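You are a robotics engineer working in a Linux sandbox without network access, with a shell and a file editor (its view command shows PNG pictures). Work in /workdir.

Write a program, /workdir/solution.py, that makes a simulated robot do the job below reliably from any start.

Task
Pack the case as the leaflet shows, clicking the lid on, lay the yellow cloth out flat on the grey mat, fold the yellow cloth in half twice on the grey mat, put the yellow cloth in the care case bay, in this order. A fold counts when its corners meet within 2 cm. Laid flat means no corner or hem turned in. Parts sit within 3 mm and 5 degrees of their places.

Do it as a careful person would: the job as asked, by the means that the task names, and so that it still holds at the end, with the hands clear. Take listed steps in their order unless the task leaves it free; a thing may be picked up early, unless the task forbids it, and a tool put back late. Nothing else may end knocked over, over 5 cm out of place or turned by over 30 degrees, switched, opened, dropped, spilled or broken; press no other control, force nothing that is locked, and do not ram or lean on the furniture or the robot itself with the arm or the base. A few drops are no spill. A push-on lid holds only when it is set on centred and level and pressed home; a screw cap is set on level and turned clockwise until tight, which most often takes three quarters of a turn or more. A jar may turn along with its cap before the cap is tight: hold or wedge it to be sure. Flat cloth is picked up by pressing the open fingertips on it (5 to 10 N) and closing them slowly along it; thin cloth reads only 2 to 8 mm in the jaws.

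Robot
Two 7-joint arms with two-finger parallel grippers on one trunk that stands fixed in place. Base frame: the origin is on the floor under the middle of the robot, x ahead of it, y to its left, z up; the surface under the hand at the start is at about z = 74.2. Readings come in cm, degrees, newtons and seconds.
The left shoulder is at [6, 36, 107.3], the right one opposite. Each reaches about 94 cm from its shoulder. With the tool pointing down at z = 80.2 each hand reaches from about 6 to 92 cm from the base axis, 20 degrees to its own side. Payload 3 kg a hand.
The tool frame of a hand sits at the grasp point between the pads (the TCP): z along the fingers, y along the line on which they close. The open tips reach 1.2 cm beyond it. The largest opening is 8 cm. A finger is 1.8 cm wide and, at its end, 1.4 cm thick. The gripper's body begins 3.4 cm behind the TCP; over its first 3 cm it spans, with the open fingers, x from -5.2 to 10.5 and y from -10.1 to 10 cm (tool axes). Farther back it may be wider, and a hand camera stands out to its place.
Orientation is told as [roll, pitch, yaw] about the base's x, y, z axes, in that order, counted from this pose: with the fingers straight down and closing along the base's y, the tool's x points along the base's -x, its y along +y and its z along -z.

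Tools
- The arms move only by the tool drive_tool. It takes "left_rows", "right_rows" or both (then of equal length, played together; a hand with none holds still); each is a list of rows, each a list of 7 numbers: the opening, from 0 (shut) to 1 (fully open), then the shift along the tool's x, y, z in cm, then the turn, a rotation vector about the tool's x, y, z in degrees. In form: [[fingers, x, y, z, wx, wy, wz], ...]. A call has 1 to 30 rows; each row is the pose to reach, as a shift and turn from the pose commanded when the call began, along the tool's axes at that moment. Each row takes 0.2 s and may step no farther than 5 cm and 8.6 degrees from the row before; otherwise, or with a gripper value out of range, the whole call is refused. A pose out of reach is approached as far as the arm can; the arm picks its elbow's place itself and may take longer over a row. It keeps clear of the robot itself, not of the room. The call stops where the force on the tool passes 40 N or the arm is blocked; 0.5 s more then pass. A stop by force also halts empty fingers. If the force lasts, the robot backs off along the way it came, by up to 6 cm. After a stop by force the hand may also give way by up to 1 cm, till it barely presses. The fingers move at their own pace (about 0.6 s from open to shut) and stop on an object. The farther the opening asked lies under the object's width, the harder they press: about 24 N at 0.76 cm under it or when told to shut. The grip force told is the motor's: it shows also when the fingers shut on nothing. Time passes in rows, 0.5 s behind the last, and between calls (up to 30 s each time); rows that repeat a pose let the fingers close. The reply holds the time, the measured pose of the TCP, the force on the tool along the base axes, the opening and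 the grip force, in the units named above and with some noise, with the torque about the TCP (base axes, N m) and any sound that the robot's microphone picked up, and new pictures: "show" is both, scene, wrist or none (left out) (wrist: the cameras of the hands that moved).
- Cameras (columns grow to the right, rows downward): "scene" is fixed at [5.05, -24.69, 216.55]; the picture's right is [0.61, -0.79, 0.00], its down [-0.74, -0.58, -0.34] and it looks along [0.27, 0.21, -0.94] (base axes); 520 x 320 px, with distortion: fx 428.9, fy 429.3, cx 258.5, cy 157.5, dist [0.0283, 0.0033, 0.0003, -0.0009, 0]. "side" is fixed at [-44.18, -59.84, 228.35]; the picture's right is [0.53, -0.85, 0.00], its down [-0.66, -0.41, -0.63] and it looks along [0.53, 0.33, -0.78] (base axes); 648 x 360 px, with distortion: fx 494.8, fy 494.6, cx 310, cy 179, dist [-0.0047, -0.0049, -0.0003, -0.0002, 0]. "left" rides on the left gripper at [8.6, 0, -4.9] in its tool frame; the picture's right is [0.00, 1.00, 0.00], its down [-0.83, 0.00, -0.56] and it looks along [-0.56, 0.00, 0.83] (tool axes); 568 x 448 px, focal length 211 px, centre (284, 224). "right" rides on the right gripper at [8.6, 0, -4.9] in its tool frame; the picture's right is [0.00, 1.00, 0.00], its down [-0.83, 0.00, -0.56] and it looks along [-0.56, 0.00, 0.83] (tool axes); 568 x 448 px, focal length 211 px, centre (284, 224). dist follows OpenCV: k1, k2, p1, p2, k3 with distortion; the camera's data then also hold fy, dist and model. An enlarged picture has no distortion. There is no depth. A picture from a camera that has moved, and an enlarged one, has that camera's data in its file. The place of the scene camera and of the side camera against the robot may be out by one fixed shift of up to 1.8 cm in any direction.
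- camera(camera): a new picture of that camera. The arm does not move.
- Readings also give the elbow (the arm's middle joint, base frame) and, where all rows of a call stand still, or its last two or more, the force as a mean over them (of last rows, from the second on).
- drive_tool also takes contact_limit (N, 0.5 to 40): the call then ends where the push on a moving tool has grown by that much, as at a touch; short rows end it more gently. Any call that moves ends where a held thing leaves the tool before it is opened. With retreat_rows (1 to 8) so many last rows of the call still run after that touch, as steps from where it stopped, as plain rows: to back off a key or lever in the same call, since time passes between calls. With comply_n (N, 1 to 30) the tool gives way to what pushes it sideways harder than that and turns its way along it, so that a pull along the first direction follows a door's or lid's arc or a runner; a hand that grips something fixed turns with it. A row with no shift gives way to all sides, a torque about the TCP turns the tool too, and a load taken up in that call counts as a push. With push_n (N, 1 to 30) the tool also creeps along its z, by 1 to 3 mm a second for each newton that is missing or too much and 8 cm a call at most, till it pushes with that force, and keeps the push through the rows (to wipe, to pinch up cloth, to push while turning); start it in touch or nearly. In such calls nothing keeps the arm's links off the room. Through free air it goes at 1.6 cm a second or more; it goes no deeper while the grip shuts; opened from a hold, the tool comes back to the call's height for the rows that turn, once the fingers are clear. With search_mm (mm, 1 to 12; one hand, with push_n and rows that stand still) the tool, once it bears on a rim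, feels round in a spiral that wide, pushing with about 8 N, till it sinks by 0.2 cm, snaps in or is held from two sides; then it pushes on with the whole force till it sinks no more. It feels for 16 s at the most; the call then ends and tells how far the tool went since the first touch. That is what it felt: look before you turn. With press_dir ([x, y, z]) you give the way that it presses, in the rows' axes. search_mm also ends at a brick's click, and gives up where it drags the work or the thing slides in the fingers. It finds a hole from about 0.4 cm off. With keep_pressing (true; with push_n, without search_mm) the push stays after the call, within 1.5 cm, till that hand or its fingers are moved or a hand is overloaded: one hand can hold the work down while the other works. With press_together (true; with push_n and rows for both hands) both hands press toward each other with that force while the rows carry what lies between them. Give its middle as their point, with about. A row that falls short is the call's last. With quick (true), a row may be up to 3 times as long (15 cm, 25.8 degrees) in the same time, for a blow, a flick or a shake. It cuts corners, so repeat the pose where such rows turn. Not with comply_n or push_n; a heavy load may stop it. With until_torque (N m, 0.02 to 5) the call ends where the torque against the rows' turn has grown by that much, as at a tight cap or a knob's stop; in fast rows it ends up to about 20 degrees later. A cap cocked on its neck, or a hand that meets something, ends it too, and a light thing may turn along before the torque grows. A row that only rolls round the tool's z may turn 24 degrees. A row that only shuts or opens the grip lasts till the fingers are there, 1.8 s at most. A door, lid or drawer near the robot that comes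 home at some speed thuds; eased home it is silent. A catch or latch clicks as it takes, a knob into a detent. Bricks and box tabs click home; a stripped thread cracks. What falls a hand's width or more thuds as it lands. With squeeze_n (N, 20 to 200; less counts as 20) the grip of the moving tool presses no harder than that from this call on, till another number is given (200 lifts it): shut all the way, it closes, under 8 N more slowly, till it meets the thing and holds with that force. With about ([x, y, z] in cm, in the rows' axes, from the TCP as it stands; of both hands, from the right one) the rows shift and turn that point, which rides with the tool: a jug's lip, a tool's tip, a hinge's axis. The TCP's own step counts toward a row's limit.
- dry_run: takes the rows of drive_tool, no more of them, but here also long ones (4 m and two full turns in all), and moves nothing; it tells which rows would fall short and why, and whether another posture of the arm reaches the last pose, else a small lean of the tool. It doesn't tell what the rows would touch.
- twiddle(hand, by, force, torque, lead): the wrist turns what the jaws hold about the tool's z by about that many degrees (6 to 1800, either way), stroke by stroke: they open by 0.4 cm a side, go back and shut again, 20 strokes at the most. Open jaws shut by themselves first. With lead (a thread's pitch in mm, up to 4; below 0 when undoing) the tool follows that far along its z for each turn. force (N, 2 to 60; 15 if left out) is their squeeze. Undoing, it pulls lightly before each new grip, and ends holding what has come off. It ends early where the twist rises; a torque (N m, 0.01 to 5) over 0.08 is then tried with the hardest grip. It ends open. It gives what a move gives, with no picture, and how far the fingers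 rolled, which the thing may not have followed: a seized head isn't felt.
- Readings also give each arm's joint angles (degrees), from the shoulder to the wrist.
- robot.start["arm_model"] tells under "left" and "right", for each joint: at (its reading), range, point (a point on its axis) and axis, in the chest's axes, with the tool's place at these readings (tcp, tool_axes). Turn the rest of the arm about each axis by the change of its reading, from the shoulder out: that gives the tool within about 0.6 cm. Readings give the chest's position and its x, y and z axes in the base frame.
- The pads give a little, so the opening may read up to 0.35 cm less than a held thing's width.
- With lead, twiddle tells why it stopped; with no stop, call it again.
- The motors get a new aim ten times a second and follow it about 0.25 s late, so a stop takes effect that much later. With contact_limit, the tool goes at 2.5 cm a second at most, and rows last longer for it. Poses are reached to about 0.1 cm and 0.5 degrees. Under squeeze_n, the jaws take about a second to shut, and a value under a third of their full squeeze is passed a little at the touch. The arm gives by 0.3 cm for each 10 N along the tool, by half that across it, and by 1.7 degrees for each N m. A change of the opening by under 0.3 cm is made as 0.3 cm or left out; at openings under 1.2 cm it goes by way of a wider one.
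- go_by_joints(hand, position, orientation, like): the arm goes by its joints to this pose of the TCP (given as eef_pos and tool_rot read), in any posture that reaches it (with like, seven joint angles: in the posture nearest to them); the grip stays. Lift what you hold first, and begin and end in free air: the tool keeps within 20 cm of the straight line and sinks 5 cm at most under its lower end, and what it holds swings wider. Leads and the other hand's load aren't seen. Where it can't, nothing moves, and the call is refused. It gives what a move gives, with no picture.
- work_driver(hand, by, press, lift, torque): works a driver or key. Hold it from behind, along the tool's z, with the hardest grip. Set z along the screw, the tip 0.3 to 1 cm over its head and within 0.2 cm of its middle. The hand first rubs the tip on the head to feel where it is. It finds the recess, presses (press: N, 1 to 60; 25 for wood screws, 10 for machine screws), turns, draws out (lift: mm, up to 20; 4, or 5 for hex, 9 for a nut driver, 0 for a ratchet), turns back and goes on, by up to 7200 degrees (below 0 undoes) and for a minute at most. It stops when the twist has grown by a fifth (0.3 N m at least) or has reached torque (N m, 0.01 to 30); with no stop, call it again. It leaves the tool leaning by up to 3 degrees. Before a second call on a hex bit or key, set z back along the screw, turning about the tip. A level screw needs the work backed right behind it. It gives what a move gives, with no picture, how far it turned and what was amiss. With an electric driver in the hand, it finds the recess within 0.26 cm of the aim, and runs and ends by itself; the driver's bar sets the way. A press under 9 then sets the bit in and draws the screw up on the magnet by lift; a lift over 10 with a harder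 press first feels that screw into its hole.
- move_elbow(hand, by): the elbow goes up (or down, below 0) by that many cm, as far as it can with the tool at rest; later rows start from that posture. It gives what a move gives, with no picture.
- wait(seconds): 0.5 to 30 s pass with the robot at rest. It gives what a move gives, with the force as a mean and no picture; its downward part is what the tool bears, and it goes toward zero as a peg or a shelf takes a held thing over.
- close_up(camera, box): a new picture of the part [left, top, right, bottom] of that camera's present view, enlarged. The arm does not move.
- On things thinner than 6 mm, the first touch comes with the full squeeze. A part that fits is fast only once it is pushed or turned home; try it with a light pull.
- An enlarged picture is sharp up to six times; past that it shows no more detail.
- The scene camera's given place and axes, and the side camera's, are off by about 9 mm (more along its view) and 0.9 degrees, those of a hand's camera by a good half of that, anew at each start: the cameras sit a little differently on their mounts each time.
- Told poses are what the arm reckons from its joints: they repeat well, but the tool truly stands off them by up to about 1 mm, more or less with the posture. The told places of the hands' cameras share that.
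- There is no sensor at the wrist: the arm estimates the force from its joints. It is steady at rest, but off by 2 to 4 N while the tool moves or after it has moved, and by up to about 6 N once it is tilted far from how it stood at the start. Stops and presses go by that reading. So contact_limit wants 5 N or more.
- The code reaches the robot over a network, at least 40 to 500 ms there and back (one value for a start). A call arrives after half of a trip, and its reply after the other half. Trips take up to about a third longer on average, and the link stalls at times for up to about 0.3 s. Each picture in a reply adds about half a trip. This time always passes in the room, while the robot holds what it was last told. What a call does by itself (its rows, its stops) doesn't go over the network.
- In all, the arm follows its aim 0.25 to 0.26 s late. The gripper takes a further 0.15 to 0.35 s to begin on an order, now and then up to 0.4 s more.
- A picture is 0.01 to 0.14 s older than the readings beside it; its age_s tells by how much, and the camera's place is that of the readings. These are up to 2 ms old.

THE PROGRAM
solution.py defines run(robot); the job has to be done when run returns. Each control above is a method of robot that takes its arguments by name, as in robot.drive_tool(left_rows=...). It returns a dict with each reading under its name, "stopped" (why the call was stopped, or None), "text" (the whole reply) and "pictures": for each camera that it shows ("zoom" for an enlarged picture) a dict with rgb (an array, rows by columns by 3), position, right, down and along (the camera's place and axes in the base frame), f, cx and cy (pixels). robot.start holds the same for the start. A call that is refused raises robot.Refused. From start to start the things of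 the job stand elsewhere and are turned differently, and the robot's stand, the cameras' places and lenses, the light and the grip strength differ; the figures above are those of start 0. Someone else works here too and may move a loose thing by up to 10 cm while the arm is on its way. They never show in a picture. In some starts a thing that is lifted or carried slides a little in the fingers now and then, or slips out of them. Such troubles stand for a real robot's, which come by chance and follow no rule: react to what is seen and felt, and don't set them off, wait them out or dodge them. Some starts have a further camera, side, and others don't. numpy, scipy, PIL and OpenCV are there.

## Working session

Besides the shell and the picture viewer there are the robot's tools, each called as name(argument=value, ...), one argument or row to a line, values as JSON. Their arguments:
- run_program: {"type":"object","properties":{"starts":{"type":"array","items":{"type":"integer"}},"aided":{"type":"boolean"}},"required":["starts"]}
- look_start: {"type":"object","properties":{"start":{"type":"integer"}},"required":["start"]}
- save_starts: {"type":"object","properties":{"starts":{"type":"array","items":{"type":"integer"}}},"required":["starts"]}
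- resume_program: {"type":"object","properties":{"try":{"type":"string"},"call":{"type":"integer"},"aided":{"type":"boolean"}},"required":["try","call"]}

Start 0 reads:
clock: 0.0
left_eef_pos: [54.92, 40.32, 105.47]
left_tool_rot: [0.0, -0.1, 0.2]
left_contact_force: [0.0, 0.0, 0.0]
left_wrist_torque: [0.0, 0.0, 0.0]
left_width: 7.99
left_grasp_force: 0.0
left_joint angles: [-3.6, -8.6, -1.4, 131.0, -0.2, 57.5, -4.7]
left_elbow: [9.38, 36.42, 139.8]
right_eef_pos: [48.2, -5.48, 101.68]
right_tool_rot: [0.0, 0.0, 0.1]
right_contact_force: [0.0, 0.0, 0.0]
right_wrist_torque: [0.0, 0.0, 0.0]
right_width: 7.99
right_grasp_force: 0.0
right_joint angles: [31.8, -1.0, 4.0, 128.2, 0.1, 52.8, 35.8]
right_elbow: [12.21, -31.49, 138.99]
chest position: [-0.0, 0.01, 107.3]
chest axes: [[1.0, 0.0004, 0.0], [-0.0004, 1.0, 0.0], [0.0, 0.0, 1.0]]
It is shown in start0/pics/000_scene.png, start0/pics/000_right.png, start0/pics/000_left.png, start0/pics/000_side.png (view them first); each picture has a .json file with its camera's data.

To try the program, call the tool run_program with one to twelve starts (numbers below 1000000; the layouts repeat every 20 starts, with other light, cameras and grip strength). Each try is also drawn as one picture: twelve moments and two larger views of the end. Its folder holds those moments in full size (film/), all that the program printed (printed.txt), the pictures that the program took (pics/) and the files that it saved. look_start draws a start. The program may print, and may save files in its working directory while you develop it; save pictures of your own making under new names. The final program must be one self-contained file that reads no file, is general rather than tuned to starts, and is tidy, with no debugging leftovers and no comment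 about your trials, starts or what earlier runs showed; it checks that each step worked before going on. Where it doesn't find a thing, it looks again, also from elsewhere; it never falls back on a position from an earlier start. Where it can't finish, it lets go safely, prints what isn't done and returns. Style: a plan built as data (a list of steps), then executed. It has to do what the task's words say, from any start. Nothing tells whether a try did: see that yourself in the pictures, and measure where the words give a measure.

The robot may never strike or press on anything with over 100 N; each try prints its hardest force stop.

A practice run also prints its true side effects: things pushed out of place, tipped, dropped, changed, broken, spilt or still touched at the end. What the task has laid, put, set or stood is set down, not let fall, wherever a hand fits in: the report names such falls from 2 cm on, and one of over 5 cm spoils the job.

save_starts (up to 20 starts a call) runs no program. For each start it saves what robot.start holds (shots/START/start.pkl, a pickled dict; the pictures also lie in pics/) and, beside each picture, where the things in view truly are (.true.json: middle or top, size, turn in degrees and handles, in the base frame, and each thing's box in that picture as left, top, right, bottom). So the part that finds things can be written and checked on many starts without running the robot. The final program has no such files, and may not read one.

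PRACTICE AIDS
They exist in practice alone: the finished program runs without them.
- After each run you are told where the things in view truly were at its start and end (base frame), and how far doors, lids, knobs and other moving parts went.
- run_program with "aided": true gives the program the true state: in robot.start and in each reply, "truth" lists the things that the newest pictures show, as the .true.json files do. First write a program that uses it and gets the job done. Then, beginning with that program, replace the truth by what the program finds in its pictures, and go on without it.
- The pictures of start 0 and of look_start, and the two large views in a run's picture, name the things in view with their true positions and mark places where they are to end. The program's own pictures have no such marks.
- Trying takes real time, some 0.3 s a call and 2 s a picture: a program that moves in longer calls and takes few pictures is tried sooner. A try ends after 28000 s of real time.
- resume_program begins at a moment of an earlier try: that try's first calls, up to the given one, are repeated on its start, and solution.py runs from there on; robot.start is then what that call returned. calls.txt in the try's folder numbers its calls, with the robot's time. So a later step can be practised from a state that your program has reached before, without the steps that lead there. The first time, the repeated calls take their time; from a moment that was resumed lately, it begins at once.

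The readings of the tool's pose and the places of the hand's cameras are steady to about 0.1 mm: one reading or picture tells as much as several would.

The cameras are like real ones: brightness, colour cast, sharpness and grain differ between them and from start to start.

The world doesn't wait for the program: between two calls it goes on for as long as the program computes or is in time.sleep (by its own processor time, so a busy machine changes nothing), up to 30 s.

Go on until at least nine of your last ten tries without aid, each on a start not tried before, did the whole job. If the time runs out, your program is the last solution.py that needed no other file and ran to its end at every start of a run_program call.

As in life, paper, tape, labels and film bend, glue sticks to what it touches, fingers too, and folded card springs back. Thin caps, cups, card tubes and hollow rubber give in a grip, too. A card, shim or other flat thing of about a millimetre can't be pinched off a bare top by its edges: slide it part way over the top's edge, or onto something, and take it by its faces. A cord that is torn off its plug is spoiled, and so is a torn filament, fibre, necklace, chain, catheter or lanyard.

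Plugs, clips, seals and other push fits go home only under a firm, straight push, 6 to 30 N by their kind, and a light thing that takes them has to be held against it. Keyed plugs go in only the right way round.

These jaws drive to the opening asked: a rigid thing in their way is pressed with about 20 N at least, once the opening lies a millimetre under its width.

```bash
cd /workdir; ls -laR . | head -60; nproc; free -g; python3 -V; pip list 2>/dev/null
```

```text
.:
total 16
drwxr-xr-x  4 agent agent 4096 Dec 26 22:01 .
drwxr-xr-x 22 root  root  4096 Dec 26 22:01 ..
drwxr-xr-x  2 agent agent 4096 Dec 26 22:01 pics
drwxr-xr-x  3 agent agent 4096 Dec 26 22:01 start0

./pics:
total 8
drwxr-xr-x 2 agent agent 4096 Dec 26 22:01 .
drwxr-xr-x 4 agent agent 4096 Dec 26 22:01 ..

./start0:
total 12
drwxr-xr-x 3 agent agent 4096 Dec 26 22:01 .
drwxr-xr-x 4 agent agent 4096 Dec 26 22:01 ..
drwxr-xr-x 2 agent agent 4096 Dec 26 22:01 pics

./start0/pics:
total 1256
drwxr-xr-x 2 agent agent   4096 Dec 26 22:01 .
drwxr-xr-x 3 agent agent   4096 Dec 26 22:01 ..
-rw-r--r-- 1 agent agent    193 Jan  1  1970 000_left.json
-rw-r--r-- 1 agent agent 289384 Jan  1  1970 000_left.png
-rw-r--r-- 1 agent agent    191 Jan  1  1970 000_right.json
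-rw-r--r-- 1 agent agent 374985 Jan  1  1970 000_right.png
-rw-r--r-- 1 agent agent    273 Jan  1  1970 000_scene.json
-rw-r--r-- 1 agent agent 253862 Jan  1  1970 000_scene.png
-rw-r--r-- 1 agent agent    279 Jan  1  1970 000_side.json
-rw-r--r-- 1 agent agent 338085 Jan  1  1970 000_side.png
2
               total        used        free      shared  buff/cache   available
Mem:               3           0           3           0           0           3
Swap:              0           0           0
Python 3.13.15
```

View /workdir/start0/pics/000_scene.png

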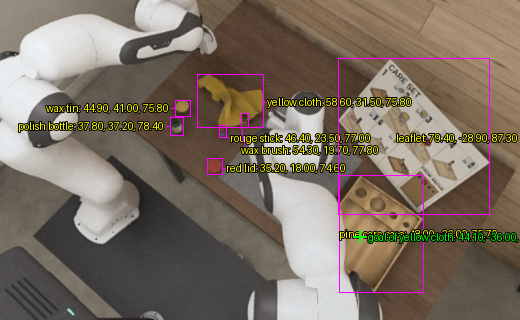

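View /workdir/start0/pics/000_right.png

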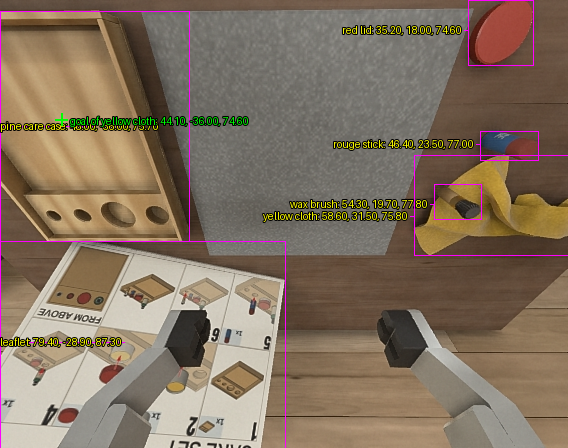

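View /workdir/start0/pics/000_left.png

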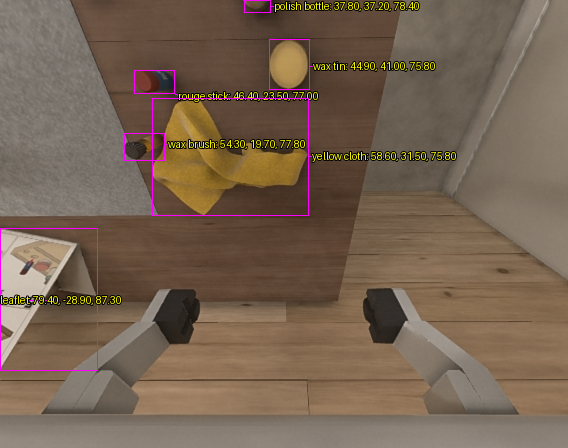

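View /workdir/start0/pics/000_side.png

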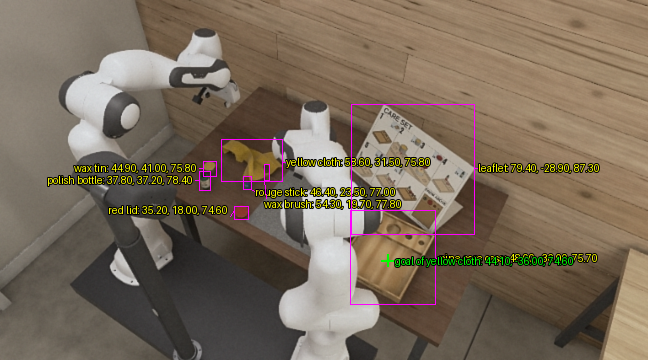

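save_starts(
  starts=[0,1,2,3,4,5,6,7,8,9,10,11,12,13,14,15,16,17,18,19],
)

```text
shots/0: start.pkl, pics/000_scene.true.json, pics/000_right.true.json, pics/000_left.true.json, pics/000_side.true.json
shots/1: start.pkl, pics/000_scene.true.json, pics/000_right.true.json, pics/000_left.true.json, pics/000_side.true.json
shots/2: start.pkl, pics/000_scene.true.json, pics/000_right.true.json, pics/000_left.true.json, pics/000_side.true.json
shots/3: start.pkl, pics/000_scene.true.json, pics/000_right.true.json, pics/000_left.true.json, pics/000_side.true.json
shots/4: start.pkl, pics/000_scene.true.json, pics/000_right.true.json, pics/000_left.true.json, pics/000_side.true.json
shots/5: start.pkl, pics/000_scene.true.json, pics/000_right.true.json, pics/000_left.true.json, pics/000_side.true.json
shots/6: start.pkl, pics/000_scene.true.json, pics/000_right.true.json, pics/000_left.true.json, pics/000_side.true.json
shots/7: start.pkl, pics/000_scene.true.json, pics/000_right.true.json, pics/000_left.true.json, pics/000_side.true.json
shots/8: start.pkl, pics/000_scene.true.json, pics/000_right.true.json, pics/000_left.true.json, pics/000_side.true.json
shots/9: start.pkl, pics/000_scene.true.json, pics/000_right.true.json, pics/000_left.true.json, pics/000_side.true.json
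shots/10: start.pkl, pics/000_scene.true.json, pics/000_right.true.json, pics/000_left.true.json, pics/000_side.true.json
shots/11: start.pkl, pics/000_scene.true.json, pics/000_right.true.json, pics/000_left.true.json, pics/000_side.true.json
shots/12: start.pkl, pics/000_scene.true.json, pics/000_right.true.json, pics/000_left.true.json, pics/000_side.true.json
shots/13: start.pkl, pics/000_scene.true.json, pics/000_right.true.json, pics/000_left.true.json, pics/000_side.true.json
shots/14: start.pkl, pics/000_scene.true.json, pics/000_right.true.json, pics/000_left.true.json, pics/000_side.true.json
shots/15: start.pkl, pics/000_scene.true.json, pics/000_right.true.json, pics/000_left.true.json, pics/000_side.true.json
shots/16: start.pkl, pics/000_scene.true.json, pics/000_right.true.json, pics/000_left.true.json, pics/000_side.true.json
shots/17: start.pkl, pics/000_scene.true.json, pics/000_right.true.json, pics/000_left.true.json, pics/000_side.true.json
shots/18: start.pkl, pics/000_scene.true.json, pics/000_right.true.json, pics/000_left.true.json, pics/000_side.true.json
shots/19: start.pkl, pics/000_scene.true.json, pics/000_right.true.json, pics/000_left.true.json, pics/000_side.true.json
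```

```bash
cd /workdir; cat start0/pics/*.json; python3 -c "
import numpy, scipy, cv2, PIL; print(numpy.__version__, scipy.__version__, cv2.__version__, PIL.__version__)
import matplotlib"
```

```text
{"position": [46.36, 40.35, 110.3], "right": [-0.0029, 1.0, -0.0001], "down": [0.8264, 0.0024, 0.5632], "along": [0.5632, 0.0016, -0.8264], "f": 210.7, "cx": 284.0, "cy": 224.0, "age_s": 0.035}{"position": [39.61, -5.45, 106.51], "right": [-0.0012, 1.0, 0.0003], "down": [0.827, 0.0008, 0.5622], "along": [0.5622, 0.0009, -0.827], "f": 210.7, "cx": 284.0, "cy": 224.0, "age_s": 0.018}{"position": [5.05, -24.69, 216.55], "right": [0.6138, -0.7895, 0.0], "down": [-0.743, -0.5776, -0.3381], "along": [0.2669, 0.2075, -0.9411], "f": 428.9, "cx": 258.5, "cy": 157.5, "fy": 429.3, "dist": [0.0283, 0.0033, 0.0003, -0.0009, 0], "model": "radial", "age_s": 0.039}{"position": [-44.18, -59.84, 228.35], "right": [0.5318, -0.8469, 0.0], "down": [-0.6588, -0.4137, -0.6284], "along": [0.5322, 0.3342, -0.7779], "f": 494.8, "cx": 310.0, "cy": 179.0, "fy": 494.6, "dist": [-0.0047, -0.0049, -0.0003, -0.0002, 0], "model": "radial", "age_s": 0.041}2.3.5 1.16.1 4.12.0 12.3.0
Traceback (most recent call last):
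  File "<string>", line 3, in <module>
    import matplotlib
ModuleNotFoundError: No module named 'matplotlib'
```

```bash
cd /workdir; ls shots/0 shots/0/pics; cat shots/0/pics/000_scene.true.json; echo; python3 -c "
import pickle
d=pickle.load(open('shots/0/start.pkl','rb'))
for k,v in d.items():
    if k=='pictures':
        for n,p in v.items(): print(n,{a:(b.shape if a=='rgb' else b) for a,b in p.items()})
    else: print(k,repr(v))
"
```

```text
shots/0:
pics
start.pkl

shots/0/pics:
000_left.json
000_left.png
000_left.true.json
000_right.json
000_right.png
000_right.true.json
000_scene.json
000_scene.png
000_scene.true.json
000_side.json
000_side.png
000_side.true.json
{"time_s": 0.0, "things": [{"name": "polish bottle", "centre": [37.8, 37.2, 78.4], "size": [3.4, 3.4, 8.7], "yaw": -79.0, "tilt": 0, "foot_top_z": [74.0, 82.7], "box": [170, 117, 183, 135]}, {"name": "wax tin", "centre": [44.9, 41.0, 75.8], "size": [5.0, 5.0, 3.6], "yaw": 169.0, "tilt": 0, "foot_top_z": [74.0, 77.6], "box": [175, 100, 190, 116]}, {"name": "rouge stick", "centre": [46.4, 23.5, 77.0], "size": [2.3, 2.3, 6.1], "yaw": -100.0, "tilt": 0, "foot_top_z": [74.0, 80.1], "box": [219, 125, 226, 137]}, {"name": "wax brush", "centre": [54.3, 19.7, 77.8], "size": [2.3, 2.3, 7.6], "yaw": 28.0, "tilt": 0, "foot_top_z": [74.0, 81.6], "box": [241, 113, 248, 127]}, {"name": "red lid", "centre": [35.2, 18.0, 74.6], "size": [5.4, 5.4, 1.3], "yaw": -126.0, "tilt": 0, "foot_top_z": [74.0, 75.3], "box": [207, 158, 222, 174]}, {"name": "yellow cloth", "centre": [58.6, 31.5, 75.8], "corners": [[49.2, 24.4, 74.6], [62.1, 17.9, 74.3], [69.1, 23.7, 74.1], [56.3, 44.0, 76.7]], "top_z": 79.9, "own_corners": [[55.6, 42.4, 74.1], [55.5, 33.3, 74.1], [69.1, 23.7, 74.1], [48.5, 27.6, 74.1]], "lies_open": 0.3, "box":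 [197, 74, 263, 127]}, {"name": "grey mat", "top": [51.0, -3.5, 74.2], "size": [36.0, 36.0], "yaw": -90.0}, {"name": "care case bay", "top": [44.1, -36.0, 74.6], "size": [22.6, 19.6], "yaw": -90.0}, {"name": "pine care case", "centre": [48.0, -36.0, 75.7], "size": [24.0, 29.0, 3.4], "yaw": -90.0, "tilt": 0, "foot_top_z": [74.0, 77.4], "box": [339, 175, 423, 292]}, {"name": "leaflet", "centre": [79.4, -28.9, 87.3], "size": [42.0, 19.3, 26.5], "yaw": -107.0, "tilt": 0, "foot_top_z": [74.0, 100.5], "box": [338, 58, 489, 214]}]}
stopped None
text 'clock: 0.0\nleft_eef_pos: [54.92, 40.32, 105.47]\nleft_tool_rot: [0.0, -0.1, 0.2]\nleft_contact_force: [0.0, 0.0, 0.0]\nleft_wrist_torque: [0.0, 0.0, 0.0]\nleft_width: 7.99\nleft_grasp_force: 0.0\nleft_joint angles: [-3.6, -8.6, -1.4, 131.0, -0.2, 57.5, -4.7]\nleft_elbow: [9.38, 36.42, 139.8]\nright_eef_pos: [48.2, -5.48, 101.68]\nright_tool_rot: [0.0, 0.0, 0.1]\nright_contact_force: [0.0, 0.0, 0.0]\nright_wrist_torque: [0.0, 0.0, 0.0]\nright_width: 7.99\nright_grasp_force: 0.0\nright_joint angles: [31.8, -1.0, 4.0, 128.2, 0.1, 52.8, 35.8]\nright_elbow: [12.21, -31.49, 138.99]\nchest position: [-0.0, 0.01, 107.3]\nchest axes: [[1.0, 0.0004, 0.0], [-0.0004, 1.0, 0.0], [0.0, 0.0, 1.0]]'
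clock 0.0
left_eef_pos [54.92, 40.32, 105.47]
left_tool_rot [0.0, -0.1, 0.2]
left_contact_force [0.0, 0.0, 0.0]
left_wrist_torque [0.0, 0.0, 0.0]
left_width 7.99
left_grasp_force 0.0
left_joint angles [-3.6, -8.6, -1.4, 131.0, -0.2, 57.5, -4.7]
left_elbow [9.38, 36.42, 139.8]
right_eef_pos [48.2, -5.48, 101.68]
right_tool_rot [0.0, 0.0, 0.1]
right_contact_force [0.0, 0.0, 0.0]
right_wrist_torque [0.0, 0.0, 0.0]
right_width 7.99
right_grasp_force 0.0
right_joint angles [31.8, -1.0, 4.0, 128.2, 0.1, 52.8, 35.8]
right_elbow [12.21, -31.49, 138.99]
chest position [-0.0, 0.01, 107.3]
chest axes [[1.0, 0.0004, 0.0], [-0.0004, 1.0, 0.0], [0.0, 0.0, 1.0]]
scene {'position': array([  5.05, -24.69, 216.55]), 'right': array([ 0.6138, -0.7895,  0.    ]), 'down': array([-0.743 , -0.5776, -0.3381]), 'along': array([ 0.2669,  0.2075, -0.9411]), 'f': 428.9, 'cx': 258.5, 'cy': 157.5, 'fy': 429.3, 'dist': array([ 0.0283,  0.0033,  0.0003, -0.0009,  0.    ]), 'model': 'radial', 'age_s': 0.039, 'rgb': (320, 520, 3)}
right {'position': array([ 39.61,  -5.45, 106.51]), 'right': array([-1.2e-03,  1.0e+00,  3.0e-04]), 'down': array([8.270e-01, 8.000e-04, 5.622e-01]), 'along': array([ 0.5622,  0.0009, -0.827 ]), 'f': 210.7, 'cx': 284.0, 'cy': 224.0, 'age_s': 0.018, 'rgb': (448, 568, 3)}
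left {'position': array([ 46.36,  40.35, 110.3 ]), 'right': array([-2.9e-03,  1.0e+00, -1.0e-04]), 'down': array([0.8264, 0.0024, 0.5632]), 'along': array([ 0.5632,  0.0016, -0.8264]), 'f': 210.7, 'cx': 284.0, 'cy': 224.0, 'age_s': 0.035, 'rgb': (448, 568, 3)}
side {'position': array([-44.18, -59.84, 228.35]), 'right': array([ 0.5318, -0.8469,  0.    ]), 'down': array([-0.6588, -0.4137, -0.6284]), 'along': array([ 0.5322,  0.3342, -0.7779]), 'f': 494.8, 'cx': 310.0, 'cy': 179.0, 'fy': 494.6, 'dist': array([-0.0047, -0.0049, -0.0003, -0.0002,  0.    ]), 'model': 'radial', 'age_s': 0.041, 'rgb': (360, 648, 3)}
arm_model {'left': {'at': [-3.63, -8.59, -1.37, 131.0, -0.19, 57.5, -4.72], 'range': [[-164.0, 164.0], [-99.0, 99.0], [-164.0, 164.0], [6.0, 174.0], [-164.0, 164.0], [-33.0, 179.0], [-209.0, 119.0]], 'point': [[6.0, 36.0, 0.0], [6.0, 36.0, 0.0], [1.29, 35.7, 31.25], [9.42, 36.42, 32.48], [46.12, 39.57, 18.86], [46.12, 39.57, 18.86], [54.91, 40.31, 8.17]], 'axis': [[0.0, 0.0, -1.0], [-0.0633, 0.998, 0.0], [0.149, 0.0095, -0.9888], [-0.087, 0.9962, -0.0036], [-0.8412, -0.0715, 0.536], [-0.0852, 0.9964, -0.0008], [-0.0016, 0.0006, 1.0]], 'slides': [False, False, False, False, False, False, False], 'tcp': [54.92, 40.31, -1.83], 'tool_axes': [[-1.0, -0.0029, -0.0016], [-0.0029, 1.0, -0.0007], [0.0016, -0.0006, -1.0]]}, 'right': {'at': [31.82, -0.99, 4.05, 128.2, 0.05, 52.78, 35.78], 'range': [[-164.0, 164.0], [-99.0, 99.0], [-164.0, 164.0], [6.0, 174.0], [-164.0, 164.0], [-33.0, 179.0], [-209.0, 119.0]], 'point': [[6.0, -36.0, 0.0], [6.0, -36.0, 0.0], [5.54, -36.29, 31.6], [12.22, -31.46, 31.74], [41.06, -10.63, 15.08], [41.06, -10.63, 15.08], [48.19, -5.48, 4.38]], 'axis': [[0.0, 0.0, 1.0], [-0.5273, 0.8497, 0.0], [-0.0147, -0.0091, 0.9999], [-0.5859, 0.8104, -0.0012], [0.6458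, 0.466, -0.6048], [-0.5855, 0.8107, -0.0005], [0.0003, -0.0004, -1.0]], 'slides': [False, False, False, False, False, False, False], 'tcp': [48.2, -5.49, -5.62], 'tool_axes': [[-1.0, -0.001, -0.0003], [-0.001, 1.0, -0.0004], [0.0003, -0.0004, -1.0]]}}
```

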